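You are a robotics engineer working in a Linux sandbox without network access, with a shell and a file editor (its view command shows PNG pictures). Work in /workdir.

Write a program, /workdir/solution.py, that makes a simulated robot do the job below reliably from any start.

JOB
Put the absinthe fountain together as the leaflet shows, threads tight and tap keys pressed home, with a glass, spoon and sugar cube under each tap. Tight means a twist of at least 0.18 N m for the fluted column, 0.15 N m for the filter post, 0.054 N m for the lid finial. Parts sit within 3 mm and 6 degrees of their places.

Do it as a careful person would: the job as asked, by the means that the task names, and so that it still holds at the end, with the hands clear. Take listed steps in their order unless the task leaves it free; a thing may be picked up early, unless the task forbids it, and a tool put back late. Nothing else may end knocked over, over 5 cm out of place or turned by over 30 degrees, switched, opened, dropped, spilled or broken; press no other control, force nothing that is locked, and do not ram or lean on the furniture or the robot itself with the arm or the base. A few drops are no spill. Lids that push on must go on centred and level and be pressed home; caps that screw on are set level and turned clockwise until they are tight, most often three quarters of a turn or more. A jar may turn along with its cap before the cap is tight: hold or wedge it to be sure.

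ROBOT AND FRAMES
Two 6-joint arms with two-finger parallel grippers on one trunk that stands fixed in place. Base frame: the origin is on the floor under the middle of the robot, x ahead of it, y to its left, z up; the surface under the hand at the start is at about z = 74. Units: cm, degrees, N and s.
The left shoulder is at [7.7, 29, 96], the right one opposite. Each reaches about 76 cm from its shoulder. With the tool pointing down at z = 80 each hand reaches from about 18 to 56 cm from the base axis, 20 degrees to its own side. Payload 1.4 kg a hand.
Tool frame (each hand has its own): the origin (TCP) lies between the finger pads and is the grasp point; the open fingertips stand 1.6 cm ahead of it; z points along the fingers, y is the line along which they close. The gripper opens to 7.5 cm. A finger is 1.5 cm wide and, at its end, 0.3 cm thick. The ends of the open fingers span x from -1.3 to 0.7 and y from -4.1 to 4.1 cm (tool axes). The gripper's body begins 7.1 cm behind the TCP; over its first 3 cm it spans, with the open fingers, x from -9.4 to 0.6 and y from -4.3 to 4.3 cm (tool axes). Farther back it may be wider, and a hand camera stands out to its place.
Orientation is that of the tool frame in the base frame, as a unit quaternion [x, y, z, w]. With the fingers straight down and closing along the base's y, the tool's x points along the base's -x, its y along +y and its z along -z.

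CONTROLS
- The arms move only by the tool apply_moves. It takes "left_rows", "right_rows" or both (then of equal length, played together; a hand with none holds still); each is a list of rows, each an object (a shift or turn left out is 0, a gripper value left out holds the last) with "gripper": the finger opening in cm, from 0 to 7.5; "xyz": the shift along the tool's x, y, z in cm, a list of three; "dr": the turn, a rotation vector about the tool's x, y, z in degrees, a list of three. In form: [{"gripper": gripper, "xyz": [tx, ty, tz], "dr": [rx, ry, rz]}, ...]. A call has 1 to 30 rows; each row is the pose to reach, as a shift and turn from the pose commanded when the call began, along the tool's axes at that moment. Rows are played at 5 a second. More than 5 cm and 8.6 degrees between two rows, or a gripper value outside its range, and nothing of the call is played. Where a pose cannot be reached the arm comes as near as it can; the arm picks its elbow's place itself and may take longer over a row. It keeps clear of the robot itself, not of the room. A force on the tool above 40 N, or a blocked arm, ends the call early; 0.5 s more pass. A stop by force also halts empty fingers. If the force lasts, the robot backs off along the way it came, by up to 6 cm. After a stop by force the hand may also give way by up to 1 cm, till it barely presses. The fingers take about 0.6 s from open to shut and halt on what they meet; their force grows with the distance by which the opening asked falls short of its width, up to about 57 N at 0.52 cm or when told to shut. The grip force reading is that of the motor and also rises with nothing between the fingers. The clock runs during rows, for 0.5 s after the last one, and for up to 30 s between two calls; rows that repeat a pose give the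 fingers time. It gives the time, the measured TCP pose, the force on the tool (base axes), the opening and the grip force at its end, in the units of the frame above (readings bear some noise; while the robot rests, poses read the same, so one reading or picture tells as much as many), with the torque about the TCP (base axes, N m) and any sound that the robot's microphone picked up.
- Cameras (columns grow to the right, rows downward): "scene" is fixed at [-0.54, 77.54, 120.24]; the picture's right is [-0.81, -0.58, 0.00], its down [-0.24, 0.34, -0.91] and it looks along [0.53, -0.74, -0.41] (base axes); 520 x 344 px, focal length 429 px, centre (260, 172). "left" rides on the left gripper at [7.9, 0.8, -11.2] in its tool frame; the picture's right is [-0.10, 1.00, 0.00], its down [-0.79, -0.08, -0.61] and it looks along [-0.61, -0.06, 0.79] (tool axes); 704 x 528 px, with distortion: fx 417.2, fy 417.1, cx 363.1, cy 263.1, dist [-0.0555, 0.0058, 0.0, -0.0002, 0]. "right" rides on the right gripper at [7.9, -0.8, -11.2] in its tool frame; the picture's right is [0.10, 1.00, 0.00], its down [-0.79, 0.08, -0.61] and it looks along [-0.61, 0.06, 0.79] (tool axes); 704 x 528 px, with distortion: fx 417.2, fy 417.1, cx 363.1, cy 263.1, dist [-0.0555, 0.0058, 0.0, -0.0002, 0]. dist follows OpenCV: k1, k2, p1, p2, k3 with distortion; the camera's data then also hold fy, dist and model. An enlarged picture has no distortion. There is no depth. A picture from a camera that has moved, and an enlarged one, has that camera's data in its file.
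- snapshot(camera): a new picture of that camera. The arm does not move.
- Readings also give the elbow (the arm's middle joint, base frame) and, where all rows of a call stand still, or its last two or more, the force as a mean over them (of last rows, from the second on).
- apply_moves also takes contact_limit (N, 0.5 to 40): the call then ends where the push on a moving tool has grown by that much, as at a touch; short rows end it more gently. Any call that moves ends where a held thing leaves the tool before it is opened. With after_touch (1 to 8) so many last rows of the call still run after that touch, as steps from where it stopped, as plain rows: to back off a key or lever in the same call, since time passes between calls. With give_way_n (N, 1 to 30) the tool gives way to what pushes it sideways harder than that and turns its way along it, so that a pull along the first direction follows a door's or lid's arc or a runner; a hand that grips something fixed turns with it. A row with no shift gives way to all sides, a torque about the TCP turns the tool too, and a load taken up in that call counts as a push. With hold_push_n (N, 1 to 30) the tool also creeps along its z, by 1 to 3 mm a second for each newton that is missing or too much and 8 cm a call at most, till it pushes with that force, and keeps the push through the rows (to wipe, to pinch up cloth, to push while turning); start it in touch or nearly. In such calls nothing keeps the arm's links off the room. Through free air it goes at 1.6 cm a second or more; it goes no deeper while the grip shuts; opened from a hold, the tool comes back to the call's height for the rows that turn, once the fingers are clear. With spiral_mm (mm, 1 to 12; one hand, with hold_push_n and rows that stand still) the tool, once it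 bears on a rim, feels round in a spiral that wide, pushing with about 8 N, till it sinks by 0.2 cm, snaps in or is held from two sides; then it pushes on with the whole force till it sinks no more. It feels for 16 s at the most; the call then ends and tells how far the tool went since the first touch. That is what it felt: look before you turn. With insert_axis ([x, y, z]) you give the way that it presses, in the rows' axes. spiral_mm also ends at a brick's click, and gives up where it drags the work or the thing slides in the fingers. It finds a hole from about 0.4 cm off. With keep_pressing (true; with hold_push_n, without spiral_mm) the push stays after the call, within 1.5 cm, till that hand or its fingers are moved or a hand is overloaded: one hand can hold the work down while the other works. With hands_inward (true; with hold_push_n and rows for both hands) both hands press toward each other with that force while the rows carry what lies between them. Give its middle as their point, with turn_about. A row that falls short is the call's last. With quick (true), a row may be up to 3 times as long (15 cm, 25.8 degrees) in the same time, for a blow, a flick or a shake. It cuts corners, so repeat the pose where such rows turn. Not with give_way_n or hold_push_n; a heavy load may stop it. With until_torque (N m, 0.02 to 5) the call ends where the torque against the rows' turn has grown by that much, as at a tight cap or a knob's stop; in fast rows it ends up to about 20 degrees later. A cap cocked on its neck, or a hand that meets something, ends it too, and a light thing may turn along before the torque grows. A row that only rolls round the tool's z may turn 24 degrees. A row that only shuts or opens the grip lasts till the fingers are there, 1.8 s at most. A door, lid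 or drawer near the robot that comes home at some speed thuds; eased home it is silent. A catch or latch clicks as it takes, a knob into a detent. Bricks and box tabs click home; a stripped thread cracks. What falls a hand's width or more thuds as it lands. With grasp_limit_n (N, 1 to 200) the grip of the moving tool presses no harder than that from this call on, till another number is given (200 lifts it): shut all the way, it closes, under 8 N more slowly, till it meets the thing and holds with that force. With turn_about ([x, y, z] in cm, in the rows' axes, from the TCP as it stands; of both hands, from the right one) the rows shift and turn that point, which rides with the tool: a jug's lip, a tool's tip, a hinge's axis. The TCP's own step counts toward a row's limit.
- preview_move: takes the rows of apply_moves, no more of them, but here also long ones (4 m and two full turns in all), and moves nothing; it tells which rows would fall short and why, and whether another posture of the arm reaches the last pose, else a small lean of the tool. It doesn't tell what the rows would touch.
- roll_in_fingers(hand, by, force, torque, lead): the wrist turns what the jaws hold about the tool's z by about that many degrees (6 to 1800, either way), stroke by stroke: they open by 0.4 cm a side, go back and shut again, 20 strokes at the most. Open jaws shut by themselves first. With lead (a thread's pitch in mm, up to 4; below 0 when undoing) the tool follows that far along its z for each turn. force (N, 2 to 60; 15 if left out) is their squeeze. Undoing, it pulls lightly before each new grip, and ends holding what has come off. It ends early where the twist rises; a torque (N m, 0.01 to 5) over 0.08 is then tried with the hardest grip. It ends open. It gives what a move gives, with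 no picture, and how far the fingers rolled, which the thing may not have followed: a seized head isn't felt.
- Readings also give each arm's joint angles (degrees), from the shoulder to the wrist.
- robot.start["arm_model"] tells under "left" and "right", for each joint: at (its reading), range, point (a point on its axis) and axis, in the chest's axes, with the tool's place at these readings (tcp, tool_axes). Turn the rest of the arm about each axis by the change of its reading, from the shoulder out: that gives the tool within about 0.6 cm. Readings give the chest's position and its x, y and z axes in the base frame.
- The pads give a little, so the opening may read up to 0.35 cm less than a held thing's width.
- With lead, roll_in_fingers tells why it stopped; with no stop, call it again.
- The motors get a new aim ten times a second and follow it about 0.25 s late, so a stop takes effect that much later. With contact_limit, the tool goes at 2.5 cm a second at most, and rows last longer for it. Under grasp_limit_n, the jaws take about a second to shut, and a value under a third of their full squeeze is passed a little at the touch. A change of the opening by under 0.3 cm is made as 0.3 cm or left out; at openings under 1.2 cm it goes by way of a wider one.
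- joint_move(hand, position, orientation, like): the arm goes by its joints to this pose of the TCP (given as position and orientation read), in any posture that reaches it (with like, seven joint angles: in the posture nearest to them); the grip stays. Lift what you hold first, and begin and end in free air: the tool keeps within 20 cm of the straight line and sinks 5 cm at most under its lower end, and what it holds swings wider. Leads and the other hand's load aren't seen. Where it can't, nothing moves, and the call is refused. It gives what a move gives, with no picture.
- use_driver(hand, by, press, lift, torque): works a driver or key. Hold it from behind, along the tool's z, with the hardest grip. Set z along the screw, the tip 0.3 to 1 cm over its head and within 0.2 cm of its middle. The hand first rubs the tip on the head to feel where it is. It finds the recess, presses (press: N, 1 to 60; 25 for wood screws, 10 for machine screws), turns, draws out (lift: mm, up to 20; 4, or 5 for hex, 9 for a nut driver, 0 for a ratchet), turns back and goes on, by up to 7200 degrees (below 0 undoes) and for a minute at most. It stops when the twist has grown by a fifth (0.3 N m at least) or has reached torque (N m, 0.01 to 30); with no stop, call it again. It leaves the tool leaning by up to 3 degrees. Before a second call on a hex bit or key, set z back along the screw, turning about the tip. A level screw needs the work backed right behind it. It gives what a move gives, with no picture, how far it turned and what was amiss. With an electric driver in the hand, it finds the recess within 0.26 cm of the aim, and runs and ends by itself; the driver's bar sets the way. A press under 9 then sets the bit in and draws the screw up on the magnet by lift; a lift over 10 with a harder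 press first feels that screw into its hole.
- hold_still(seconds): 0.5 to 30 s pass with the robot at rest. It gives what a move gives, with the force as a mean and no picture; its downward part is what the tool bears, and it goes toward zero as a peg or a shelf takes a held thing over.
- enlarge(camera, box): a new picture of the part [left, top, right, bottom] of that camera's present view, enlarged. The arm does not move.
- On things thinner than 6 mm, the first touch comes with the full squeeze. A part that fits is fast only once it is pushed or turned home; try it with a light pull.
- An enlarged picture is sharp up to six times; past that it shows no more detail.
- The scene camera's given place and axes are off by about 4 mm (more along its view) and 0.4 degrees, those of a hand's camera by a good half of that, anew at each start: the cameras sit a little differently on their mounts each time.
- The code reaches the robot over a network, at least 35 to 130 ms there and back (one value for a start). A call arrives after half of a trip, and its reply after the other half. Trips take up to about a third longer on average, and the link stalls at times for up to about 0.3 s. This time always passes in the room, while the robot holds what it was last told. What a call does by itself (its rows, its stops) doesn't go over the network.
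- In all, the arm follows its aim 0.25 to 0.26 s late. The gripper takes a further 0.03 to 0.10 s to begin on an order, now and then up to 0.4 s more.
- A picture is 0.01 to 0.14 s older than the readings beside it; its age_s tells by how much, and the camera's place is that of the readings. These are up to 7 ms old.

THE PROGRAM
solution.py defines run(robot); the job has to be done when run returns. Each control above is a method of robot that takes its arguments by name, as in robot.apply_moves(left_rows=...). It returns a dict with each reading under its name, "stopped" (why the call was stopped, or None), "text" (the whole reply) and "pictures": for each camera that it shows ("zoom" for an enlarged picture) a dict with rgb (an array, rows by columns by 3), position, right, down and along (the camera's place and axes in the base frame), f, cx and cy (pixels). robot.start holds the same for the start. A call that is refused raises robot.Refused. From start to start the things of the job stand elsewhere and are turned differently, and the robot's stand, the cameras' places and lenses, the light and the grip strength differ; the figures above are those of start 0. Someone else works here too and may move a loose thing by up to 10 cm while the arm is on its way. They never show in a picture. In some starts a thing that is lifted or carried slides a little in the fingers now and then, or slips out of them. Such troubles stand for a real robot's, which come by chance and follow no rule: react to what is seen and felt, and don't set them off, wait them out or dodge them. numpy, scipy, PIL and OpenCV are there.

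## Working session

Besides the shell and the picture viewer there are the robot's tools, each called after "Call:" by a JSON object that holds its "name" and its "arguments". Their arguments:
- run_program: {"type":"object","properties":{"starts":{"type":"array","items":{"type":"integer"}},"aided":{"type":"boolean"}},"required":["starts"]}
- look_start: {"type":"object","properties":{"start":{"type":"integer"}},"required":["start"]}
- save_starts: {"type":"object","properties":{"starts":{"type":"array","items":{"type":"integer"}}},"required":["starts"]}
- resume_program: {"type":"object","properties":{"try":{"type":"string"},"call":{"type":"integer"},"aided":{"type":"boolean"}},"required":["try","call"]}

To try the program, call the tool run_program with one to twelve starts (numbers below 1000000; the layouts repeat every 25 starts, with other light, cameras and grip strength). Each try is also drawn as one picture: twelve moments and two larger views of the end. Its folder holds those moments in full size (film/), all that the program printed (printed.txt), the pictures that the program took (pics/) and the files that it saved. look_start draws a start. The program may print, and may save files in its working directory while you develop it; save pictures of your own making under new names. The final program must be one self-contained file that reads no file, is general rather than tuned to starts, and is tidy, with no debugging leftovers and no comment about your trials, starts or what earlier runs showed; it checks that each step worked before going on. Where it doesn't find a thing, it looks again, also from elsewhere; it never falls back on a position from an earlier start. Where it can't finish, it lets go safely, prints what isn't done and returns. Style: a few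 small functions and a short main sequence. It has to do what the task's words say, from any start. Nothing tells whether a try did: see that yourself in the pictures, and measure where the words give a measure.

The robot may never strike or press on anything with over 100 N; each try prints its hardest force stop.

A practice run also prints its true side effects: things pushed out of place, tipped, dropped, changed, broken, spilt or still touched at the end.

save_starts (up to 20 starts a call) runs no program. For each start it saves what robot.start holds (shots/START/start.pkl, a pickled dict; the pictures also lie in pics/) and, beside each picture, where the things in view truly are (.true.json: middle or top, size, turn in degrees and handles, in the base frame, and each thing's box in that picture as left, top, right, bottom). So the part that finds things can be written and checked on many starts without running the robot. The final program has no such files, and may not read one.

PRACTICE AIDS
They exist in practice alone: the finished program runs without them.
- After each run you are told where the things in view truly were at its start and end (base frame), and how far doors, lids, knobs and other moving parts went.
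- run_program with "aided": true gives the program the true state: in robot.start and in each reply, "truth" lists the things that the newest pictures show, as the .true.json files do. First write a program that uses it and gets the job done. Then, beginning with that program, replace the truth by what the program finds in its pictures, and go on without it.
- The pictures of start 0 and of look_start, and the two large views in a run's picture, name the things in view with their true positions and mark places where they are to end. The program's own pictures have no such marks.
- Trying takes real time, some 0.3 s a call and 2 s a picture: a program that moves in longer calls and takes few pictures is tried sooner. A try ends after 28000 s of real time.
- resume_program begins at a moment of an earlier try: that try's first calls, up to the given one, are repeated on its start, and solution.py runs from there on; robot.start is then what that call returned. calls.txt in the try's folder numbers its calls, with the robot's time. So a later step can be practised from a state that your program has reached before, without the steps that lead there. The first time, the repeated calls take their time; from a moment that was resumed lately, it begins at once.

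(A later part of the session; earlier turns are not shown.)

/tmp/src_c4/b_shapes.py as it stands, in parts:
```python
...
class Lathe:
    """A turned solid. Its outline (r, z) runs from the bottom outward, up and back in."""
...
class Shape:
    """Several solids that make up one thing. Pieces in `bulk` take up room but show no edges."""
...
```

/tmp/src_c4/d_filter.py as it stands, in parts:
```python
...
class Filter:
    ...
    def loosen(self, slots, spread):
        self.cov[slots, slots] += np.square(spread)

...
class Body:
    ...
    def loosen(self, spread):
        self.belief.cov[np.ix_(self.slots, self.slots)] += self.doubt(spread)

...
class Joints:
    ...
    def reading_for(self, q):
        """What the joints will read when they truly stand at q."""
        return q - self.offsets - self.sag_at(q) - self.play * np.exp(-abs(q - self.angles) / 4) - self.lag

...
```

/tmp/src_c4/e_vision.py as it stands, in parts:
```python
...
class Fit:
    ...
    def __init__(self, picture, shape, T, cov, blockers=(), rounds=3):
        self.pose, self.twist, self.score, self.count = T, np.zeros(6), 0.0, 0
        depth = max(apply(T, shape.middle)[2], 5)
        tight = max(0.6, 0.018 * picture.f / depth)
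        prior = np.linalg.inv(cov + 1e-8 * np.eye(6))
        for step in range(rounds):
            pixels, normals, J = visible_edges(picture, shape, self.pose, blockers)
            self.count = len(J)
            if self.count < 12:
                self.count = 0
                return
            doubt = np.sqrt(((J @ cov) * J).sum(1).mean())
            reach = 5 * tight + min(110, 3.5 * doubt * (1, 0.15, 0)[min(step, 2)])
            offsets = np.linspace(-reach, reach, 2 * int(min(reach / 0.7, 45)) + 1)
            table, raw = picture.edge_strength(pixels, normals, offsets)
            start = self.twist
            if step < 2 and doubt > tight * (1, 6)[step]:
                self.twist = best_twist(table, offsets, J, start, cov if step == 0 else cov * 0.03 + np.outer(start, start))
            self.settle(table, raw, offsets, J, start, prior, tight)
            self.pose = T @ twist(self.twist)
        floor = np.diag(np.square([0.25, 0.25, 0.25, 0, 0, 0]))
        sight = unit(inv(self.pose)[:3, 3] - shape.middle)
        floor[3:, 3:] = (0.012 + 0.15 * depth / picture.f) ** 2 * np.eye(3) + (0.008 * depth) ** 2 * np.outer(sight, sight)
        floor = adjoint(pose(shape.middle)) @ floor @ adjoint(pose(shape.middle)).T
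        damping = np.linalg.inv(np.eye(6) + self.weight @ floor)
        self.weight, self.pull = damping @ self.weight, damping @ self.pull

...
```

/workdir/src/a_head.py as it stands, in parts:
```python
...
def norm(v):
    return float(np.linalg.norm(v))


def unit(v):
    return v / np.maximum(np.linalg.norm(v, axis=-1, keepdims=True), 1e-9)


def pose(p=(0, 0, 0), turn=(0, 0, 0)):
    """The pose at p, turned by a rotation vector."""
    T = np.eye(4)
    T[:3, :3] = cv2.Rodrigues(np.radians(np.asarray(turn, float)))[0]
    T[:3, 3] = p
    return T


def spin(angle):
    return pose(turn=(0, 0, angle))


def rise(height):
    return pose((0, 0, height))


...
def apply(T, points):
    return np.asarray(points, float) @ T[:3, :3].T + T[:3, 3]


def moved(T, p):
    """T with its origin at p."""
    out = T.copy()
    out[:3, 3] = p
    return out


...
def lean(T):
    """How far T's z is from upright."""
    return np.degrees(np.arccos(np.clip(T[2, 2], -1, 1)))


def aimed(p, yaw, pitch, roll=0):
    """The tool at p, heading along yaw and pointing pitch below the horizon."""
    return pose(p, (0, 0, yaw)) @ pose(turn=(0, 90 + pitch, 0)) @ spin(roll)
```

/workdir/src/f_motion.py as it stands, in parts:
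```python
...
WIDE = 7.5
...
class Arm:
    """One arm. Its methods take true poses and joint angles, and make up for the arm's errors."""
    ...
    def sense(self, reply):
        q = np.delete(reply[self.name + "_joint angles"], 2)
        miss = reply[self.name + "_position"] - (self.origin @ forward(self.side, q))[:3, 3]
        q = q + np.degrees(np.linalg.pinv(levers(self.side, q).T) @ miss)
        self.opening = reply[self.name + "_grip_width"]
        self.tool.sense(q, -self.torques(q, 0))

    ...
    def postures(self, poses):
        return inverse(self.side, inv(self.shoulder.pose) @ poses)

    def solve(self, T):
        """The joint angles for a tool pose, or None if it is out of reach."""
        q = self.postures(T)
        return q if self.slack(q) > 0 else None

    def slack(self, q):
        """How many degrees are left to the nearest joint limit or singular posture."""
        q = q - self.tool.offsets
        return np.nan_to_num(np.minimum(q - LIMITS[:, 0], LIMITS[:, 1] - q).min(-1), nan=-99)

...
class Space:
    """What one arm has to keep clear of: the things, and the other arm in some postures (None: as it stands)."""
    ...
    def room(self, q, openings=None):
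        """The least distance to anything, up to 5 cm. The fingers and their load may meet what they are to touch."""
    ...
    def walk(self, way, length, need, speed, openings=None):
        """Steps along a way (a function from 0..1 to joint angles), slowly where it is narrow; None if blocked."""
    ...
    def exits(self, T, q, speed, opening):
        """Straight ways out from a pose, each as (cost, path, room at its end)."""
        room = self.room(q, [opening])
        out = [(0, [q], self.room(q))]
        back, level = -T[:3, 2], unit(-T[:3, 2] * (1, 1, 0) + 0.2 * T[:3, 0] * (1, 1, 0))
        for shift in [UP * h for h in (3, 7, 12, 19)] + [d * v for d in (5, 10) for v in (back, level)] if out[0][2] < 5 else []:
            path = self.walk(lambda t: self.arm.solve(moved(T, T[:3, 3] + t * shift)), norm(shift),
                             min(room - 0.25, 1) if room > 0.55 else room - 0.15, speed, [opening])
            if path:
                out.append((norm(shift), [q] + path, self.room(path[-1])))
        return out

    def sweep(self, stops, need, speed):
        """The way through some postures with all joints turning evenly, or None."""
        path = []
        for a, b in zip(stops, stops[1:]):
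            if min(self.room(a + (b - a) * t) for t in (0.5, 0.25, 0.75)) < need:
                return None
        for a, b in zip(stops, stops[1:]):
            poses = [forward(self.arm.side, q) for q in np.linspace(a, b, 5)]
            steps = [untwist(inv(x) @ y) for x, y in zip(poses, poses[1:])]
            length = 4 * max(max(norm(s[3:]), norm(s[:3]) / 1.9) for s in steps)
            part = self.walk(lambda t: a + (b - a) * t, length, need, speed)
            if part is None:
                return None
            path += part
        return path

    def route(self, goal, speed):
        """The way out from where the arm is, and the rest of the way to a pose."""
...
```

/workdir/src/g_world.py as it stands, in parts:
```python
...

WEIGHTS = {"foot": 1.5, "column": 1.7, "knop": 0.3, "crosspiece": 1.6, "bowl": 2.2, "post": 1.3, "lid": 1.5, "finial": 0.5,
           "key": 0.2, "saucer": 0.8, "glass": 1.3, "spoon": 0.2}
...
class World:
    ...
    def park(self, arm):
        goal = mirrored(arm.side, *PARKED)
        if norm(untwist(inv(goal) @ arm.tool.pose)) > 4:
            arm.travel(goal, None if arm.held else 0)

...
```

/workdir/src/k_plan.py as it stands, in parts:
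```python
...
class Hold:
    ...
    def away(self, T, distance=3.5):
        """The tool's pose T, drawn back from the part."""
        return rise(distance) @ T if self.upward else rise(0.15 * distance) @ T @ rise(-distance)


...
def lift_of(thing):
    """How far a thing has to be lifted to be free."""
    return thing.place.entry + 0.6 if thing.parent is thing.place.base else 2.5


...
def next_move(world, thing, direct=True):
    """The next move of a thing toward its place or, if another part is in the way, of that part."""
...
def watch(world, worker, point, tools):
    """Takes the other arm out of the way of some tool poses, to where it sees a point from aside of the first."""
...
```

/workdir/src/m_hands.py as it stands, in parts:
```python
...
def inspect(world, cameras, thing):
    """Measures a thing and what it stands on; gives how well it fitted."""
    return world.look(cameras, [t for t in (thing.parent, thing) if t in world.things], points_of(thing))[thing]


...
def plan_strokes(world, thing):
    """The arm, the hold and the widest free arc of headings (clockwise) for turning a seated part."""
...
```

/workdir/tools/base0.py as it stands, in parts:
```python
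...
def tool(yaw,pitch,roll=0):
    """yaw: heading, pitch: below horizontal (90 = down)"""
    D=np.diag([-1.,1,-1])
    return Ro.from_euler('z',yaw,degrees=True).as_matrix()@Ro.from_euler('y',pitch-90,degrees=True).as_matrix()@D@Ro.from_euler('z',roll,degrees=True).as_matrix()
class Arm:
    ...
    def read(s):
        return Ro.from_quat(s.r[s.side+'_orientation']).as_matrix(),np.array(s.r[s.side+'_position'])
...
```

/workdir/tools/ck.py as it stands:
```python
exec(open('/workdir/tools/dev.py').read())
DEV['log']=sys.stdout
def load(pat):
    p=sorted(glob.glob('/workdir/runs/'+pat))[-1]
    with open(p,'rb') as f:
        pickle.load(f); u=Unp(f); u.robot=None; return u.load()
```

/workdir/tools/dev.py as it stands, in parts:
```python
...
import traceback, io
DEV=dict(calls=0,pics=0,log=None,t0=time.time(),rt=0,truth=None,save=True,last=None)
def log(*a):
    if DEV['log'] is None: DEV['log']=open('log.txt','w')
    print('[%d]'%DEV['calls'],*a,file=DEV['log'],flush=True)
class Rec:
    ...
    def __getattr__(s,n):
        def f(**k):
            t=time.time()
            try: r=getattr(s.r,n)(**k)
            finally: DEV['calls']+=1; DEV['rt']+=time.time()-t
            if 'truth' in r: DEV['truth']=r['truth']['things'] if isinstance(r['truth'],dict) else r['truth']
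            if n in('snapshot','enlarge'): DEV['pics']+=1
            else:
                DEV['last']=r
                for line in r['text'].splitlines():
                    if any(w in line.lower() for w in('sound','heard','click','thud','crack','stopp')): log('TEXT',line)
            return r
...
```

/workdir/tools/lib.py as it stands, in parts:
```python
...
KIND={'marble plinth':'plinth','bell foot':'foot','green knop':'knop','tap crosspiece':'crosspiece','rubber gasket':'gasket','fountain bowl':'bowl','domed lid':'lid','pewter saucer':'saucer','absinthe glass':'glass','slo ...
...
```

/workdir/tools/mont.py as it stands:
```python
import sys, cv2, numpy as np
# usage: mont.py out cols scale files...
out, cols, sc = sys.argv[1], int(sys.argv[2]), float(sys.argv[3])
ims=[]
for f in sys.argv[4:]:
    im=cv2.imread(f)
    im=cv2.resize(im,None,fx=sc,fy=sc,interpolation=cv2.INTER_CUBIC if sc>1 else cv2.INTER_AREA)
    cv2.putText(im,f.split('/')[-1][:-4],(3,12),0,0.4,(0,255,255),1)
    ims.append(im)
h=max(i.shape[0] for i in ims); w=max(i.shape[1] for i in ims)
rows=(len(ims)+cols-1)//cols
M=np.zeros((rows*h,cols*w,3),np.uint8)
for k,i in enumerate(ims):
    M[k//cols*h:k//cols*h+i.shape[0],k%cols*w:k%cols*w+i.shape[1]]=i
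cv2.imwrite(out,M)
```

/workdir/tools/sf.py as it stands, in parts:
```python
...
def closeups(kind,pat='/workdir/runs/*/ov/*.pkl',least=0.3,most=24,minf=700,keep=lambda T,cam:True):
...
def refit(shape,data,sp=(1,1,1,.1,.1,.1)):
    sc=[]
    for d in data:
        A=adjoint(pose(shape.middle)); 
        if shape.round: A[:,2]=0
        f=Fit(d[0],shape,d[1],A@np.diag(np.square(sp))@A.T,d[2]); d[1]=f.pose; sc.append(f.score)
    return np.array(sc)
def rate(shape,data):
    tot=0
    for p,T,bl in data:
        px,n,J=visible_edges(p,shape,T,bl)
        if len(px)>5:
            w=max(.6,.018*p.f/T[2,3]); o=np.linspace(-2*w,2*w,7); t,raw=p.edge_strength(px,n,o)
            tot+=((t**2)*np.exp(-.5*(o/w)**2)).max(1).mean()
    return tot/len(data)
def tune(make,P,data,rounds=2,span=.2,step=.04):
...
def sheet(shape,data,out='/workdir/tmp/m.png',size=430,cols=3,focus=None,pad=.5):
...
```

```bash
cd /workdir; for s in 2 10 5; do grep -E "weight|lower|feel|carry|TEXT|FAILED|strokes" runs/020_start$s/log.txt | cut -c1-110 | sed 's/lower to //; s/lateral //' | paste -sd'|' | sed 's/|\(\[[0-9]*\] weight\)/\n\1/g'; grep -E "stroke " runs/020_start$s/log.txt | awk '{printf "%s/%s ",$4,$6}'; echo; grep -c "see scene" runs/020_start$s/log.txt; done; grep "see scene" runs/020_start5/log.txt | head -14; tail -22 runs/020_start5/log.txt | cut -c1-140
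```

```text
[59] weight foot 1.96 in hand off [-0.73 -0.74  0.27  0.03 -0.03  0.02]|[70] 2.70 () got 2.72 [-0.02 -0.05]|[71] 0.00 (0.7, 0.4) got 0.06 [-0.06 -0.14]|[76] carry foot off [-0.21  0.43 -0.   -0.04  0.08  0.09]
[88] weight column 1.80 in hand off [ 1.47 -0.93 -0.02  0.17  0.2   0.21]|[99] 0.50 () got 1.10 [-0.29  0.11]|[100] feel_round 0.30 got 0.66 [-0.05 -0.07]|[101] 0.50 () got 0.50 [-0.06 -0.12]|[102] 0.50 (0.7, 0.4) got 0.50 [-0.05 -0.14]|[107] carry column off [-0.07  0.09  0.    0.04  0.01  0.55]|[108] plan_strokes left pitch 44 arc [306 174]
[180] weight knop 0.08 in hand off [-0.07  0.37  0.09  0.07  0.19  0.17]|[192] 6.10 () got 6.02 [-0.04 -0.13]|[193] 0.00 (0.7, 0.4) got -0.05 [ 0.06 -0.14]|[198] carry knop off [ 0.59  0.22 -0.   -0.07  0.04  0.03]
[209] weight crosspiece 1.76 in hand off [-0.48  0.63  0.19  0.17 -0.   -0.06]|[226] 4.50 () got 5.09 [-0.06 -0.03]|[227] feel_round 0.30 got 4.52 [-0.04  0.01]|[228] 4.50 () got 4.21 [-0.05  0.02]|[229] 0.00 (0.7, 0.4) got 0.02 [-0.   -0.09]|[234] carry crosspiece off [ 0.01 -0.07  0.39 -0.07 -0.   -0.02]
[247] weight gasket -0.44 in hand off [ 0.45 -0.18 -0.33 -0.06  0.14 -0.09]|[252] 1.50 () got 1.58 [-0.01  0.11]|[253] 0.00 (0.7, 0.4) got -0.04 [-0.01  0.09]|[258] carry gasket off [-0.05 -0.    0.    0.03  0.09 -0.04]
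[270] weight bowl 2.30 in hand off [ 1.46 -0.76  0.    0.22  0.15  0.08]|[281] 1.00 () got 1.03 [ 0.03 -0.02]|[282] 0.00 (0.7, 0.4) got 0.01 [-0.14 -0.02]|[287] carry bowl off [-0.09 -0.1   0.    0.1   0.04  0.03]
[300] weight post 0.85 in hand off [ 2.64 -0.59  0.14  0.01  0.27  0.13]|[308] carry post off [ 0.5   0.01  0.   -0.02  0.09  0.03]
[321] weight post 0.47 in hand off [-1.03  0.16  0.13  0.06 -0.1   0.23]|[321] travel FAILED found no free way|[321] carry FAILED found no free way|    try: carry(w,m)|  File "/workdir/src/m_hands.py", line 137, in carry
-0.02/0.544 0.02/0.498 0.04/0.452 0.01/0.405 0.04/0.359 -0.03/0.314 0.06/0.277 -0.05/0.231 0.11/0.185 0.02/0.132 0.24/0.086 0.24/0.040 0.19/0.052 0.26/0.006 0.29/-0.040 0.18/0.039 0.22/0.000 0.22/-0.039 
13
[58] weight foot 1.71 in hand off [ 0.82  0.54  0.27 -0.15  0.03 -0.04]|[67] 2.70 () got 2.77 [-0.03  0.01]|[68] 0.00 (0.7, 0.4) got 0.05 [-0.08  0.02]|[73] carry foot off [0.02 0.06 0.   0.02 0.09 0.11]
[83] weight column 1.94 in hand off [ 0.45  1.25 -0.21 -0.29  0.13  0.2 ]|[102] 0.50 () got 0.51 [ 0.01 -0.04]|[103] 0.50 (0.7, 0.4) got 0.54 [-0.01 -0.06]|[108] carry column off [-0.13 -0.07  0.    0.04 -0.    0.6 ]|[109] plan_strokes right pitch 44 arc [  12 -126]
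[179] weight knop 0.16 in hand off [-0.17  0.72 -0.1  -0.05 -0.05  0.18]|[191] 6.10 () got 6.11 [-0.11 -0.01]|[192] 0.00 (0.7, 0.4) got -0.06 [-0.03 -0.02]|[197] carry knop off [ 0.13 -0.05 -0.   -0.08  0.01  0.02]
[208] weight crosspiece 1.37 in hand off [-0.04  0.6  -0.09  0.    0.02  0.03]|[227] 4.50 () got 4.32 [0.09 0.03]|[228] 0.00 (0.7, 0.4) got 0.04 [ 0.06 -0.05]|[233] carry crosspiece off [-0.08  0.07 -0.71  0.03  0.02  0.03]
[244] weight gasket -0.31 in hand off [ 0.17  0.41 -0.12 -0.19  0.25 -0.11]|[253] 1.50 () got 1.60 [-0.13  0.02]|[254] 0.00 (0.7, 0.4) got -0.07 [-0.06  0.05]|[259] carry gasket off [ 0.12 -0.   -0.    0.07  0.09  0.01]
[271] weight bowl 1.96 in hand off [-2.21 -0.14 -0.13 -0.12 -0.28  0.09]|[283] 1.00 () got 1.00 [-0.04 -0.01]|[284] 0.00 (0.7, 0.4) got 0.13 [-0.09  0.  ]|[289] carry bowl off [ 0.12  0.12  0.   -0.07 -0.03 -0.  ]
[302] weight post 0.83 in hand off [ 1.54  0.36 -0.15 -0.1   0.03 -0.05]|[312] carry post off [ 0.01  0.19  0.   -0.13  0.11  0.04]
[324] weight post 0.58 in hand off [ 0.24 -0.59  0.23  0.14  0.01  0.13]|[324] travel FAILED found no free way|[324] carry FAILED found no free way|    try: carry(w,m)|  File "/workdir/src/m_hands.py", line 137, in carry
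0.03/0.599 -0.03/0.551 0.06/0.503 0.05/0.448 0.12/0.400 0.06/0.352 0.02/0.286 0.10/0.238 0.07/0.190 -0.01/0.148 0.43/0.100 0.41/0.052 0.27/0.083 0.60/0.035 0.51/-0.013 0.41/0.071 0.26/0.023 0.42/-0.025 
13
[59] weight foot 1.85 in hand off [-0.92  1.21 -0.09 -0.12 -0.03 -0.12]|[77] 2.70 () got 2.74 [-0.05  0.01]|[78] 0.00 (0.7, 0.4) got 0.09 [-0.14 -0.01]|[83] carry foot off [-0.14 -0.08 -0.    0.04  0.05  0.07]
[93] weight column 1.57 in hand off [ 0.85  0.01  0.12 -0.17  0.22  0.11]|[108] 0.50 () got 0.48 [-0.04 -0.04]|[109] 0.50 (0.7, 0.4) got 0.50 [-0.07 -0.01]|[114] carry column off [ 0.15 -0.   -0.   -0.02 -0.02  0.54]|[115] plan_strokes right pitch 44 arc [  18 -120]
[177] weight knop 0.19 in hand off [ 0.02  0.41  0.07  0.01 -0.03 -0.02]|[189] 6.10 () got 6.02 [-0.06  0.08]|[190] 0.00 (0.7, 0.4) got -0.04 [-0.09  0.04]|[195] carry knop off [ 0.75 -0.3   0.    0.04  0.05  0.03]
[206] weight crosspiece 2.07 in hand off [-0.55  0.47  0.82  0.09  0.01 -0.03]|[232] 4.50 () got 4.55 [-0.02  0.  ]|[233] 0.00 (0.7, 0.4) got -0.01 [ 0.04 -0.  ]|[238] carry crosspiece off [ 0.07  0.03 -0.21  0.    0.01  0.02]
[252] weight gasket -0.32 in hand off [ 0.54  0.45 -0.08 -0.07  0.15 -0.01]|[271] 1.50 () got 1.42 [-0.04  0.15]|[272] 0.00 (0.7, 0.4) got -0.08 [-0.    0.11]|[277] carry gasket off [ 0.04  0.01 -0.    0.06  0.03  0.01]
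[289] weight bowl 1.49 in hand off [ 2.39 -0.85 -0.25  0.05  0.21  0.18]|[308] 1.00 () got 1.14 [0.07 0.04]|[309] 0.00 (0.7, 0.4) got 0.09 [-0.15 -0.03]|[314] carry bowl off [ 0.04 -0.17 -0.    0.03  0.12  0.01]|[317] travel FAILED found no free way|[317] carry FAILED found no free way|    try: carry(w,m)|  File "/workdir/src/m_hands.py", line 133, in carry
-0.01/0.549 0.02/0.501 0.00/0.453 0.16/0.406 0.08/0.358 0.03/0.310 0.13/0.256 0.06/0.208 0.01/0.160 -0.05/0.106 0.17/0.058 0.24/0.010 0.22/0.051 0.26/0.003 0.33/-0.045 
13
[47]   see scene plinth 0.71 n=383 shift [ 1.34 -0.94  1.74] turn 0.6
[63]   see scene plinth 0.55 n=83 shift [-0.06  0.03  0.85] turn 0.3
[63]   see scene foot 0.71 n=52 shift [-0.01 -0.02 -0.14] turn 0.3
[97]   see scene plinth 0.56 n=87 shift [-0.04  0.02  0.62] turn 0.3
[97]   see scene column 0.00 n=0 shift [0. 0. 0.] turn 0.0
[181]   see scene column 0.69 n=50 shift [0.02 0.   0.31] turn 0.0
[181]   see scene knop 0.48 n=66 shift [-0.07 -0.01  0.21] turn 0.0
[210]   see scene column 0.64 n=50 shift [ 0.01 -0.    0.07] turn 0.1
[210]   see scene crosspiece 0.43 n=315 shift [0.01 0.   0.04] turn 0.6
[256]   see scene column 0.70 n=18 shift [-0.01 -0.    0.03] turn 0.1
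[256]   see scene gasket 0.73 n=66 shift [-0.02 -0.02  0.11] turn 0.2
[293]   see scene column 0.71 n=29 shift [-0.01  0.    0.01] turn 0.1
[293]   see scene bowl 0.41 n=29 shift [-0.05 -0.1  -0.01] turn 0.2
  File "solution.py", line 5, in put
    try: carry(w,m)
         ~~~~~^^^^^
  File "<string>", line 68, in g
  File "/workdir/src/m_hands.py", line 133, in carry
    pick(world, move)
    ~~~~^^^^^^^^^^^^^
  File "<string>", line 16, in pick
  File "/workdir/src/m_hands.py", line 41, in pick
    reach_for(world, arm, thing, hold, move.grip)
    ~~~~~~~~~^^^^^^^^^^^^^^^^^^^^^^^^^^^^^^^^^^^^
  File "/workdir/src/m_hands.py", line 28, in reach_for
    arm.travel(hold.away(planned), hold.opening)
    ~~~~~~~~~~^^^^^^^^^^^^^^^^^^^^^^^^^^^^^^^^^^
  File "<string>", line 68, in g
  File "/workdir/src/f_motion.py", line 140, in travel
    out, rest = space.route(goal, speed)
                ~~~~~~~~~~~^^^^^^^^^^^^^
  File "/workdir/src/f_motion.py", line 242, in route
    raise Failed("found no free way")
<run_path>.Failed: found no free way
```

```bash
cd /workdir; python3 - <<'E'
def sub(p,a,b,n=1):
    s=open(p).read(); assert s.count(a)>=1,(p,a); open(p,'w').write(s.replace(a,b) if n==0 else s.replace(a,b,n))
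p='src/f_motion.py'
s=open(p).read()
a=s.index('        back, level = -T[:3, 2]'); b=s.index('    def sweep(')
s=s[:a]+'''        back, level = -T[:3, 2], unit(-T[:3, 2] * (1, 1, 0) + 0.2 * T[:3, 0] * (1, 1, 0))
        shifts = [(UP * h, 0) for h in (3, 7, 12, 19)] + [(d * v, 0) for d in (5, 10) for v in (back, level)]
        for shift, tilt in shifts + [(UP * 10, 14), (UP * 10, 26), (UP * 7 + level * 7, 0)] if out[0][2] < 5 else []:
            turn = np.cross(UP, level) * tilt
            path = self.walk(lambda t: self.arm.solve(moved(pose(turn=t * turn) @ T, T[:3, 3] + t * shift)), norm(shift),
                             min(room - 0.25, 1) if room > 0.55 else room - 0.15, speed, [opening])
            if path:
                out.append((norm(shift) + tilt / 4, [q] + path, self.room(path[-1])))
        return out

'''+s[b:]
open(p,'w').write(s)
sub('src/g_world.py','''WEIGHTS = {"foot": 1.5, "column": 1.7, "knop": 0.3, "crosspiece": 1.6, "bowl": 2.2, "post": 1.3,''','''WEIGHTS = {"foot": 1.8, "column": 1.8, "knop": 0.2, "crosspiece": 1.7, "bowl": 2.0, "post": 0.7,''')
E
cat > tools/fake.py <<'E'
# offline stand-ins: arms jump along planned routes, nothing is measured
exec(open('/workdir/tools/ck.py').read())
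def jump(arm,q,opening=None):
    arm.tool.sense(arm.tool.reading_for(q)); arm.tool.sense(arm.tool.reading_for(q))
    if opening is not None: arm.opening=opening
def travel(arm,goal,opening=None,speed=4.):
    sp=Space(arm,opening); t=time.time(); q=arm.solve(goal)
    try: out,rest=sp.route(goal,speed)
    except Failed as e:
        print('  ROUTE FAILED',arm.name,e,'from',arm.tool.pose[:3,3],arm.tool.angles,'to',goal[:3,3],q)
        if q is not None: print('  exits goal',[(round(c),round(float(r),1)) for c,_,r in sp.exits(goal,q,4,sp.openings[-1])],'start',[(round(c),round(float(r),1)) for c,_,r in sp.exits(arm.tool.pose,arm.tool.angles,4,sp.openings[0])])
        raise
    jump(arm,rest[-1],opening)
Arm.travel=travel
def fake_carry(w,move):
    thing, arm, place = move.thing, move.arm, move.place
    goal = place.pose @ move.pose @ move.grip
    tools = [rise(place.entry) @ goal, goal, thing.pose @ move.grip]
    watch(w, arm, apply(place.pose, place.entry * UP), tools + [move.hold.away(T) for T in tools])
    T=thing.pose@move.grip; arm.travel(move.hold.away(T),move.hold.opening); lift=lift_of(thing)
    thing.parent,thing.local=arm.tool,inv(move.grip); arm.held=thing; jump(arm,arm.solve(rise(lift)@T),move.hold.width)
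    arm.travel(rise(place.entry+.5 if place.base else 2)@goal)
    arm.held=None; thing.parent,thing.local=place.base,place.seat; jump(arm,arm.solve(move.hold.away(goal)),min(WIDE,move.hold.width+.9))
E
cat > tmp/w1.py <<'E'
exec(open('/workdir/tools/fake.py').read())
for pat in sys.argv[1:]:
    w=load(pat); th=w.loose[0]; m=next_move(w,th)
    try: fake_carry(w,m); print('ok')
    except Failed as e: print([(t.kind,t.position) for t in w.things if norm(t.position-m.thing.position)<12])
E
export OMP_NUM_THREADS=1 OPENBLAS_NUM_THREADS=1; python3 tmp/w1.py '020_start2/ck_moved*' '020_start10/ck_moved*' '020_start5/ck_bowl*'
```

```text
[0] plan_move post left fit pitch 55 merit -0.6 to goal
ok
[0] plan_move post left fit pitch 55 merit -0.7 to goal
ok
[0] plan_move NONE
[0] plan_move post left move pitch 22 merit -3.6 to [54. 30. 74.]
[0] plan_move sugar right fit pitch 51 merit -2.5 to [ 36. -20.  74.]
ok
```

Call:
{"name": "resume_program", "arguments": {"try": "020_start2", "call": 309}}

```text
start 2: the program ran to its end; ended at 667 s after 47 calls; force stops 0; side effects: none; picture: runs/021_start2/film.png
truly, at the start (base frame, cm): marble plinth middle [49.0, 2.0, 76.5], turned -90.0 degrees; bell foot middle [39.1, 22.1, 75.1], turned -3.0 degrees; green knop middle [30.5, 12.4, 74.8], turned -57.0 degrees; tap crosspiece middle [29.4, -6.8, 75.5], turned -102.0 degrees; rubber gasket middle [36.9, -3.0, 75.6], turned -84.0 degrees; fountain bowl middle [63.5, 29.4, 78.5], turned 107.0 degrees; domed lid middle [43.0, 32.7, 76.2], turned -86.0 degrees; pewter saucer middle [46.0, -22.0, 74.7], turned -33.0 degrees; absinthe glass middle [63.0, -1.4, 79.2], turned 75.0 degrees; slotted spoon middle [30.7, -27.1, 75.6], turned -89.0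 degrees; sugar cube middle [59.1, -14.1, 74.7], turned -16.0 degrees; pewter saucer middle [63.3, -20.2, 74.7], turned -87.0 degrees; absinthe glass middle [59.9, -31.1, 79.2], turned 143.0 degrees; slotted spoon middle [36.1, -27.1, 75.6], turned -89.0 degrees; sugar cube middle [57.9, 14.6, 74.7], turned -135.0 degrees; fluted column middle [28.5, 34.4, 84.6], turned -86.0 degrees
truly, at the end (base frame, cm): marble plinth middle [49.0, 2.0, 76.5], turned -90.0 degrees; bell foot middle [48.9, 1.9, 76.7], turned -25.0 degrees; green knop middle [49.0, 1.9, 89.4], turned -78.0 degrees; tap crosspiece middle [49.0, 1.9, 91.7], turned -90.0 degrees; rubber gasket middle [49.0, 1.9, 93.4], turned -81.0 degrees; fountain bowl middle [48.9, 2.0, 98.2], turned 81.0 degrees; domed lid middle [43.0, 32.7, 76.2], turned -86.0 degrees; pewter saucer middle [46.0, -22.0, 74.7], turned -33.0 degrees; absinthe glass middle [63.0, -1.4, 79.2], turned 75.0 degrees; slotted spoon middle [30.7, -27.1, 75.6], turned -89.0 degrees; sugar cube middle [59.1, -14.1, 74.7], turned -16.0 degrees; pewter saucer middle [63.3, -20.2, 74.7], turned -87.0 degrees; absinthe glass middle [59.9, -31.1, 79.2], turned 143.0 degrees; slotted spoon middle [36.1, -27.1, 75.6], turned -89.0 degrees; sugar cube middle [57.9, 14.6, 74.7], turned -135.0 degrees; fluted column middle [49.0, 2.0, 86.6], turned 159.0 degrees
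resumed 020_start2/ck_moved_309.pkl
post left fit pitch 55 merit -0.6 to goal; ck post 355; FAILED a place is out of reach
calls 356 pics 15 real 498 robot 60
```

```bash
cd /workdir; grep -v "slide" runs/021_start2/log.txt | cut -c1-130 | head -70; cd runs/021_start2/ov; ls *.jpg | tr '\n' ' '; python3 ../../../tools/mont.py ../../../tmp/m.png 3 0.6 $(ls *.jpg | sed -n '1p;4p;5p;6p;14p;15p')
```

```text
[309] plan_move post left fit pitch 55 merit -0.6 to goal
[310] travel right to [ 44.91  -8.83 100.5 ] miss [ 0.15 -0.17 -0.04] 0.3deg
[313] travel left to [37.38 20.2  85.43] miss [-0.1  -0.12 -0.08] 0.2deg
[314]   see left post 0.54 n=188 shift [ 0.02  0.13 -0.01] turn 0.4
[315]   see right post 0.57 n=151 shift [0.29 0.13 0.02] turn 0.3
[317]   see left post 0.54 n=209 shift [ 0.03  0.03 -0.15] turn 0.1
[319] grip left (0, 30) -> 2.50 26.1N
[321]   see left post 0.56 n=194 shift [ 0.03  0.06 -0.12] turn 0.9
[321] weight post 0.34 in hand off [-1.22 -0.2  -0.29  0.12 -0.12  0.23]
[322] travel left to [ 48.33   2.66 103.62] miss [-0.03  0.04 -0.28] 0.6deg
[323]   see left column 0.00 n=0 shift [0. 0. 0.] turn 0.0
[323]   see left post 0.63 n=102 shift [-0.02 -0.16  0.11] turn 0.2
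[324]   see right column 0.21 n=13 shift [-0.04 -0.   -0.02] turn 0.0
[324]   see right post 0.59 n=91 shift [-0.13 -0.06 -0.11] turn 0.1
[325]   see scene column 0.00 n=0 shift [0. 0. 0.] turn 0.0
[325]   see scene post 0.61 n=14 shift [-0.02 -0.01 -0.  ] turn 0.6
[331]   see left column 0.00 n=0 shift [0. 0. 0.] turn 0.0
[331]   see left post 0.64 n=102 shift [-0.   -0.01 -0.01] turn 0.1
[332]   see right column 0.18 n=14 shift [-0. -0. -0.] turn 0.0
[332]   see right post 0.61 n=89 shift [-0.07  0.02 -0.05] turn 0.0
[338]   see left column 0.67 n=12 shift [ 0.13 -0.02 -0.01] turn 0.1
[338]   see left post 0.62 n=101 shift [ 0.   -0.   -0.01] turn 0.1
[339]   see right column 0.57 n=30 shift [ 0.01 -0.04 -0.02] turn 0.1
[339]   see right post 0.58 n=84 shift [-0.09  0.06 -0.03] turn 0.1
[345]   see left column 0.58 n=0 shift [ 0.03 -0.   -0.  ] turn 0.0
[345]   see left post 0.58 n=102 shift [ 0.   -0.   -0.02] turn 0.1
[346]   see right column 0.53 n=30 shift [ 0.01 -0.04 -0.02] turn 0.1
[346]   see right post 0.59 n=86 shift [-0.01 -0.03 -0.02] turn 0.1
[346] align [ 0.07 -0.09 -0.25  0.04  0.01  0.13]
[347] lower to 0.60 () got 0.76 lateral [-0.09 -0.03]
[348] lower to 0.50 (0.7, 0.4) got 0.74 lateral [-0.07  0.  ]
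[349] lower to 0.50 (2, 0.4) got 0.69 lateral [-0.1  -0.03]
[351] grip left (3.4,) -> 3.40 0.0N
[353]   see left column 0.00 n=0 shift [0. 0. 0.] turn 0.0
[353]   see left post 0.51 n=183 shift [ 0.02  0.41 -0.32] turn 0.4
[354]   see right column 0.00 n=0 shift [0. 0. 0.] turn 0.0
[354]   see right post 0.51 n=149 shift [-0.04 -0.01  0.03] turn 0.2
[354] carry post off [ 0.18 -0.19 -0.    0.01  0.01  0.81]
[355] CHECKPOINT post
[355] plan_strokes left pitch 46 arc [288 192]
[356] travel right to [ 47.93  -9.49 100.01] miss [-0.16  0.26 -0.1 ] 0.2deg
[356] travel FAILED a place is out of reach
[356] Traceback (most recent call last):
  File "<string>", line 87, in run
  File "solution.py", line 16, in run
    while w.loose: put(w,w.loose[0])
                   ~~~^^^^^^^^^^^^^^
  File "solution.py", line 11, in put
    if th.kind in THREADS: screw(w,th); mark(w,th.kind+'tight')
                           ~~~~~^^^^^^
  File "/workdir/src/m_hands.py", line 190, in screw
    reach_for(world, arm, thing, hold, spin(arc[0]) @ hold.pose)
    ~~~~~~~~~^^^^^^^^^^^^^^^^^^^^^^^^^^^^^^^^^^^^^^^^^^^^^^^^^^^
  File "/workdir/src/m_hands.py", line 28, in reach_for
    arm.travel(hold.away(planned), hold.opening)
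    ~~~~~~~~~~^^^^^^^^^^^^^^^^^^^^^^^^^^^^^^^^^^
  File "<string>", line 68, in g
  File "/workdir/src/f_motion.py", line 140, in travel
    out, rest = space.route(goal, speed)
                ~~~~~~~~~~~^^^^^^^^^^^^^
  File "/workdir/src/f_motion.py", line 229, in route
    raise Failed("a place is out of reach")
<run_path>.Failed: a place is out of reach

0314.jpg 0315.jpg 0317.jpg 0321.jpg 0323.jpg 0324.jpg 0325.jpg 0331.jpg 0332.jpg 0338.jpg 0339.jpg 0345.jpg 0346.jpg 0353.jpg 0354.jpg 
```

View /workdir/tmp/m.png

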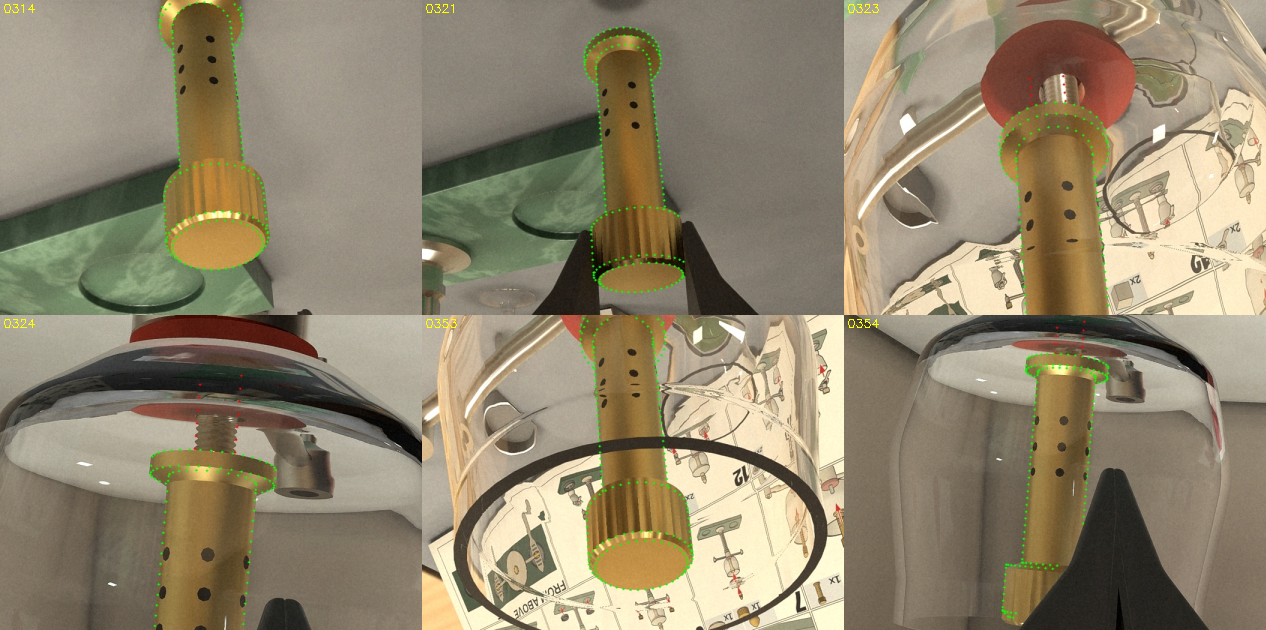

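```bash
cd /workdir; python3 - <<'E'
def sub(p,a,b,n=1):
    s=open(p).read(); assert s.count(a)>=1,(p,a); open(p,'w').write(s.replace(a,b) if n==0 else s.replace(a,b,n))
sub('src/e_vision.py','''                self.count = 0
                return''','''                self.count = self.score = 0
                return''')
sub('tools/sf.py','tot+=((t**2)*np.exp(-.5*(o/w)**2)).max(1).mean()','tot+=(((t**2)*np.exp(-.5*(o/w)**2)).max(1)-.2).sum()/100')
E
cat > tmp/s1.py <<'E'
exec(open('/workdir/tools/sf.py').read())
def mk(fr=1.2,f=.4,r=.85,h0=5.8,hr=1.3,h1=7.35,tr=1.15,top=7.5):
    return Shape(Lathe([(0.42, 1), (0.42, 0), (fr, 0), (fr, f), (r, f), (r, h0), (hr, h0), (hr, h1),(tr, top), (0, top)]))
data=closeups('post','/workdir/runs/02[01]*/ov/*.pkl',most=30,keep=lambda T,c:(c@T)[2,3]<88)
print(len(data))
refit(mk(),data,(1,1,1,.1,.1,.25))
P=tune(mk,dict(fr=1.2,f=.4,r=.85,h0=5.8,h1=7.35,tr=1.15,top=7.5),data,3)
sh=mk(**P)
sheet(sh,data[::max(1,len(data)//6)][:6],size=400)
print([round(lean(d[0].pose@d[1]),1) for d in data],[round(apply(d[0].pose@d[1],sh.cloud)[:,2].min(),2) for d in data])
E
export OMP_NUM_THREADS=1 OPENBLAS_NUM_THREADS=1; python3 tmp/s1.py
cat > tmp/w2.py <<'E'
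exec(open('/workdir/tools/fake.py').read())
w=load('021_start2/ck_post*'); th=get(w,'post')
arm,hold,arc=plan_strokes(w,th)
for t in arc[::3]:
    T=th.pose@spin(t)@hold.pose; 
    for X in (T,hold.away(T)):
        q=arm.postures(X); print(t,q,'%.1f'%arm.slack(q),'%.2f'%Space(arm,postures=()).room(q,[hold.opening]) if arm.slack(q)>0 else '',end=' | ')
    print()
E
python3 tmp/w2.py
```

```text
19
fit 0.532 {'fr': 1.2, 'f': 0.28, 'r': 0.85, 'h0': 5.84, 'h1': 7.35, 'tr': 1.15, 'top': 7.5}
fit 0.592 {'fr': 1.2, 'f': 0.28, 'r': 0.85, 'h0': 5.84, 'h1': 7.35, 'tr': 1.17, 'top': 7.46}
fit 0.624 {'fr': 1.2, 'f': 0.28, 'r': 0.85, 'h0': 5.85, 'h1': 7.35, 'tr': 1.19, 'top': 7.45}
fit 0.645
[np.float64(86.5), np.float64(88.2), np.float64(88.8), np.float64(0.8), np.float64(0.8), np.float64(0.9), np.float64(0.8), np.float64(89.4), np.float64(89.4), np.float64(89.5), np.float64(0.9), np.float64(0.5), np.float64(0.2), np.float64(0.6), np.float64(0.4), np.float64(0.6), np.float64(0.2), np.float64(0.6), np.float64(0.9)] [np.float64(73.68), np.float64(73.73), np.float64(76.44), np.float64(74.05), np.float64(74.14), np.float64(74.13), np.float64(76.79), np.float64(74.12), np.float64(74.09), np.float64(76.8), np.float64(74.25), np.float64(74.2), np.float64(74.17), np.float64(74.21), np.float64(76.93), np.float64(74.21), np.float64(74.19), np.float64(74.22), np.float64(76.67)]
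[0] plan_strokes left pitch 46 arc [288 192]
288 [ 40.69  41.    44.91  69.5  125.97  50.66] 16.6 0.61 | 288 [ 40.64    nan    nan    nan 125.95  50.61] -99.0  | 
270 [ 38.31  29.72  64.73  50.31 115.26  30.43] 35.8 0.61 | 270 [ 38.26  32.59  52.04  60.11 115.24  30.39] 26.0 2.25 | 
252 [ 34.99  24.5   73.47  41.04 101.61  13.11] 45.0 0.61 | 252 [ 34.94  26.37  62.67  49.97 101.58  13.07] 36.1 2.30 | 
234 [31.17 23.35 75.41 38.93 86.64 -2.85] 47.1 0.61 | 234 [31.14 25.04 64.92 47.73 86.61 -2.87] 38.3 2.30 | 
216 [ 27.48  26.01  71.11  43.52  71.97 -19.16] 42.5 0.61 | 216 [ 27.46  28.11  59.88  52.66  71.95 -19.18] 33.4 2.30 | 
198 [ 24.5   33.11  59.13  56.    59.23 -37.54] 30.1 0.61 | 198 [ 24.48  36.96  44.53  66.76  59.22 -37.56] 19.3 2.30 | 
```

View /workdir/tmp/m.png

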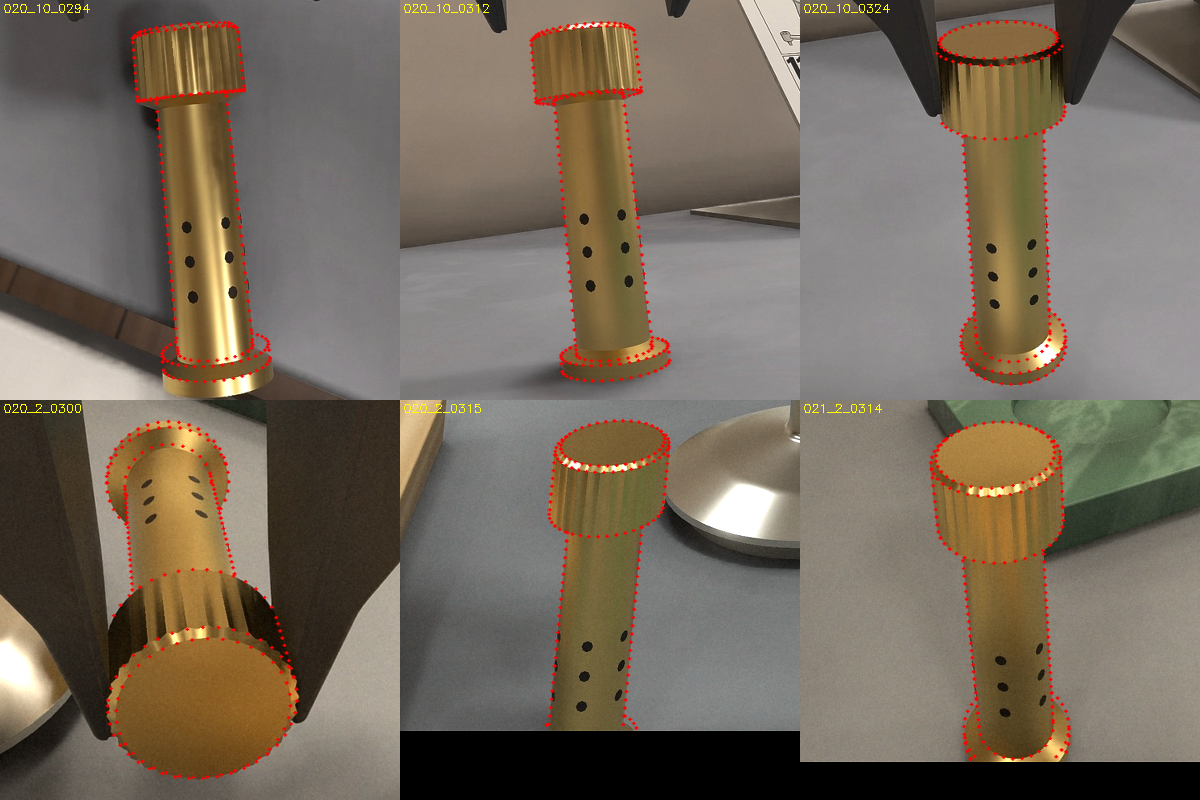

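```bash
cd /workdir; python3 - <<'E'
def sub(p,a,b,n=1):
    s=open(p).read(); assert s.count(a)>=1,(p,a); open(p,'w').write(s.replace(a,b) if n==0 else s.replace(a,b,n))
sub('tools/dev.py','''            if n in('snapshot','enlarge'): DEV['pics']+=1''','''            if n in('snapshot','enlarge'):
                DEV['pics']+=1
                for t in DEV['truth'] or []:
                    if t['name'] not in KIND or t['name'] in DEV['names']: log('  TRUTH',t['name'],t['centre'],t['size'],t['yaw'],t['tilt'],t['foot_top_z'])''')
sub('tools/dev.py','last=None)','last=None,names=[])')
E
cp solution.py tmp/dev_all.py
cat > solution.py <<'E'
exec(open('/workdir/tools/dev.py').read())
@guard
def run(w):
    for th in [t for t in w.things if t.kind in('post','finial','key')]:
        inspect(w,[w.scene],th)
    for th in [t for t in w.things if t.kind in('finial','key')]:
        for arm in w.arms:
            w.park(arm.other); n=0
            for yaw,pitch in ((0,85),(-50,55),(50,55),(0,45),(90,60),(-90,60)):
                try: arm.travel(aimed(th.position+(0,0,4),yaw,pitch),4)
                except Failed: continue
                th.loosen([3,3,3,.1,.1,.1]); inspect(w,[arm.camera],th); n+=1
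            if n>2: break
E
```

```text
(no output)
```

Call:
{"name": "resume_program", "arguments": {"try": "020_start2", "call": 309, "aided": true}}

```text
start 2: the program ran to its end; ended at 708 s after 40 calls; force stops 0; side effects: none; picture: runs/022_start2/film.png
truly, at the start (base frame, cm): marble plinth middle [49.0, 2.0, 76.5], turned -90.0 degrees; bell foot middle [39.1, 22.1, 75.1], turned -3.0 degrees; green knop middle [30.5, 12.4, 74.8], turned -57.0 degrees; tap crosspiece middle [29.4, -6.8, 75.5], turned -102.0 degrees; rubber gasket middle [36.9, -3.0, 75.6], turned -84.0 degrees; fountain bowl middle [63.5, 29.4, 78.5], turned 107.0 degrees; domed lid middle [43.0, 32.7, 76.2], turned -86.0 degrees; pewter saucer middle [46.0, -22.0, 74.7], turned -33.0 degrees; absinthe glass middle [63.0, -1.4, 79.2], turned 75.0 degrees; slotted spoon middle [30.7, -27.1, 75.6], turned -89.0 degrees; sugar cube middle [59.1, -14.1, 74.7], turned -16.0 degrees; pewter saucer middle [63.3, -20.2, 74.7], turned -87.0 degrees; absinthe glass middle [59.9, -31.1, 79.2], turned 143.0 degrees; slotted spoon middle [36.1, -27.1, 75.6], turned -89.0 degrees; sugar cube middle [57.9, 14.6, 74.7], turned -135.0 degrees; fluted column middle [28.5, 34.4, 84.6], turned -86.0 degrees
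truly, at the end (base frame, cm): marble plinth middle [49.0, 2.0, 76.5], turned -90.0 degrees; bell foot middle [48.9, 1.9, 76.7], turned -25.0 degrees; green knop middle [48.9, 1.9, 89.4], turned -78.0 degrees; tap crosspiece middle [49.0, 1.9, 91.7], turned -90.0 degrees; rubber gasket middle [49.0, 1.9, 93.4], turned -81.0 degrees; fountain bowl middle [48.9, 2.0, 98.2], turned 81.0 degrees; domed lid middle [43.0, 32.7, 76.2], turned -86.0 degrees; pewter saucer middle [46.0, -22.0, 74.7], turned -33.0 degrees; absinthe glass middle [63.0, -1.4, 79.2], turned 75.0 degrees; slotted spoon middle [30.7, -27.1, 75.6], turned -89.0 degrees; sugar cube middle [59.1, -14.1, 74.7], turned -16.0 degrees; pewter saucer middle [63.3, -20.2, 74.7], turned -87.0 degrees; absinthe glass middle [59.9, -31.1, 79.2], turned 143.0 degrees; slotted spoon middle [36.1, -27.1, 75.6], turned -89.0 degrees; sugar cube middle [57.9, 14.6, 74.7], turned -135.0 degrees; fluted column middle [49.0, 2.0, 86.6], turned 159.0 degrees
resumed 020_start2/ck_moved_309.pkl
calls 349 pics 17 real 69 robot 66
```

```bash
cd /workdir; grep TRUTH runs/022_start2/log.txt | cut -d']' -f2- | sort | uniq -c; grep see runs/022_start2/log.txt | cut -c1-100
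```

```text
[310]   see scene post 0.52 n=159 shift [-0.06 -0.   -0.05] turn 0.2
[311]   see scene finial 0.43 n=187 shift [ 0.08  0.1  -0.03] turn 0.1
[312]   see scene key 0.31 n=187 shift [-0.02  0.1  -0.08] turn 4.3
[317]   see right finial 0.57 n=160 shift [0.03 0.   0.21] turn 2.3
[319]   see right finial 0.61 n=159 shift [-0.06  0.05  0.37] turn 5.7
[321]   see right finial 0.46 n=160 shift [ 0.2   0.23 -0.06] turn 3.9
[323]   see right finial 0.61 n=131 shift [ 0.09 -0.18  0.21] turn 3.1
[325]   see right finial 0.62 n=190 shift [0.14 0.06 0.05] turn 4.0
[328]   see right finial 0.59 n=188 shift [0.02 0.05 0.01] turn 2.6
[332]   see left key 0.60 n=166 shift [-0.02  0.04 -0.27] turn 3.5
[334]   see left key 0.62 n=184 shift [ 0.08 -0.09 -0.02] turn 9.4
[337]   see left key 0.56 n=180 shift [-0.08 -0.09  0.02] turn 2.8
[339]   see left key 0.60 n=184 shift [-0.02  0.02 -0.04] turn 1.1
[341]   see left key 0.63 n=167 shift [-0.05 -0.08  0.13] turn 3.7
[344]   see left key 0.52 n=158 shift [ 0.04  0.03 -0.09] turn 11.0
[347]   see left key 0.64 n=185 shift [-0.16 -0.17 -0.06] turn 3.3
[349]   see left key 0.64 n=170 shift [-0.06  0.07  0.03] turn 1.1
```

```bash
cd /workdir; grep -rl -E "filter|finial|\"af " runs/*/printed.txt runs/*/log.txt runs/*/pics/*.json 2>/dev/null | head -5; cat > tmp/s1.py <<'E'
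exec(open('/workdir/tools/sf.py').read())
a=closeups('finial','/workdir/runs/022*/ov/*.pkl',minf=0)[1:7]; b=closeups('key','/workdir/runs/022*/ov/*.pkl',minf=0)[1:7]
sheet(SHAPES['finial'],a,'tmp/a.png',size=330,cols=4,pad=.3); sheet(SHAPES['key'],b,'tmp/b.png',size=330,cols=4,pad=.3)
A,B=cv2.imread('tmp/a.png'),cv2.imread('tmp/b.png'); A[330:,660:]=B[330:,:660]
cv2.imwrite('tmp/m.png',np.vstack([A,B[:330]]))
E
export OMP_NUM_THREADS=1 OPENBLAS_NUM_THREADS=1; python3 tmp/s1.py
```

```text
runs/022_start2/log.txt
```

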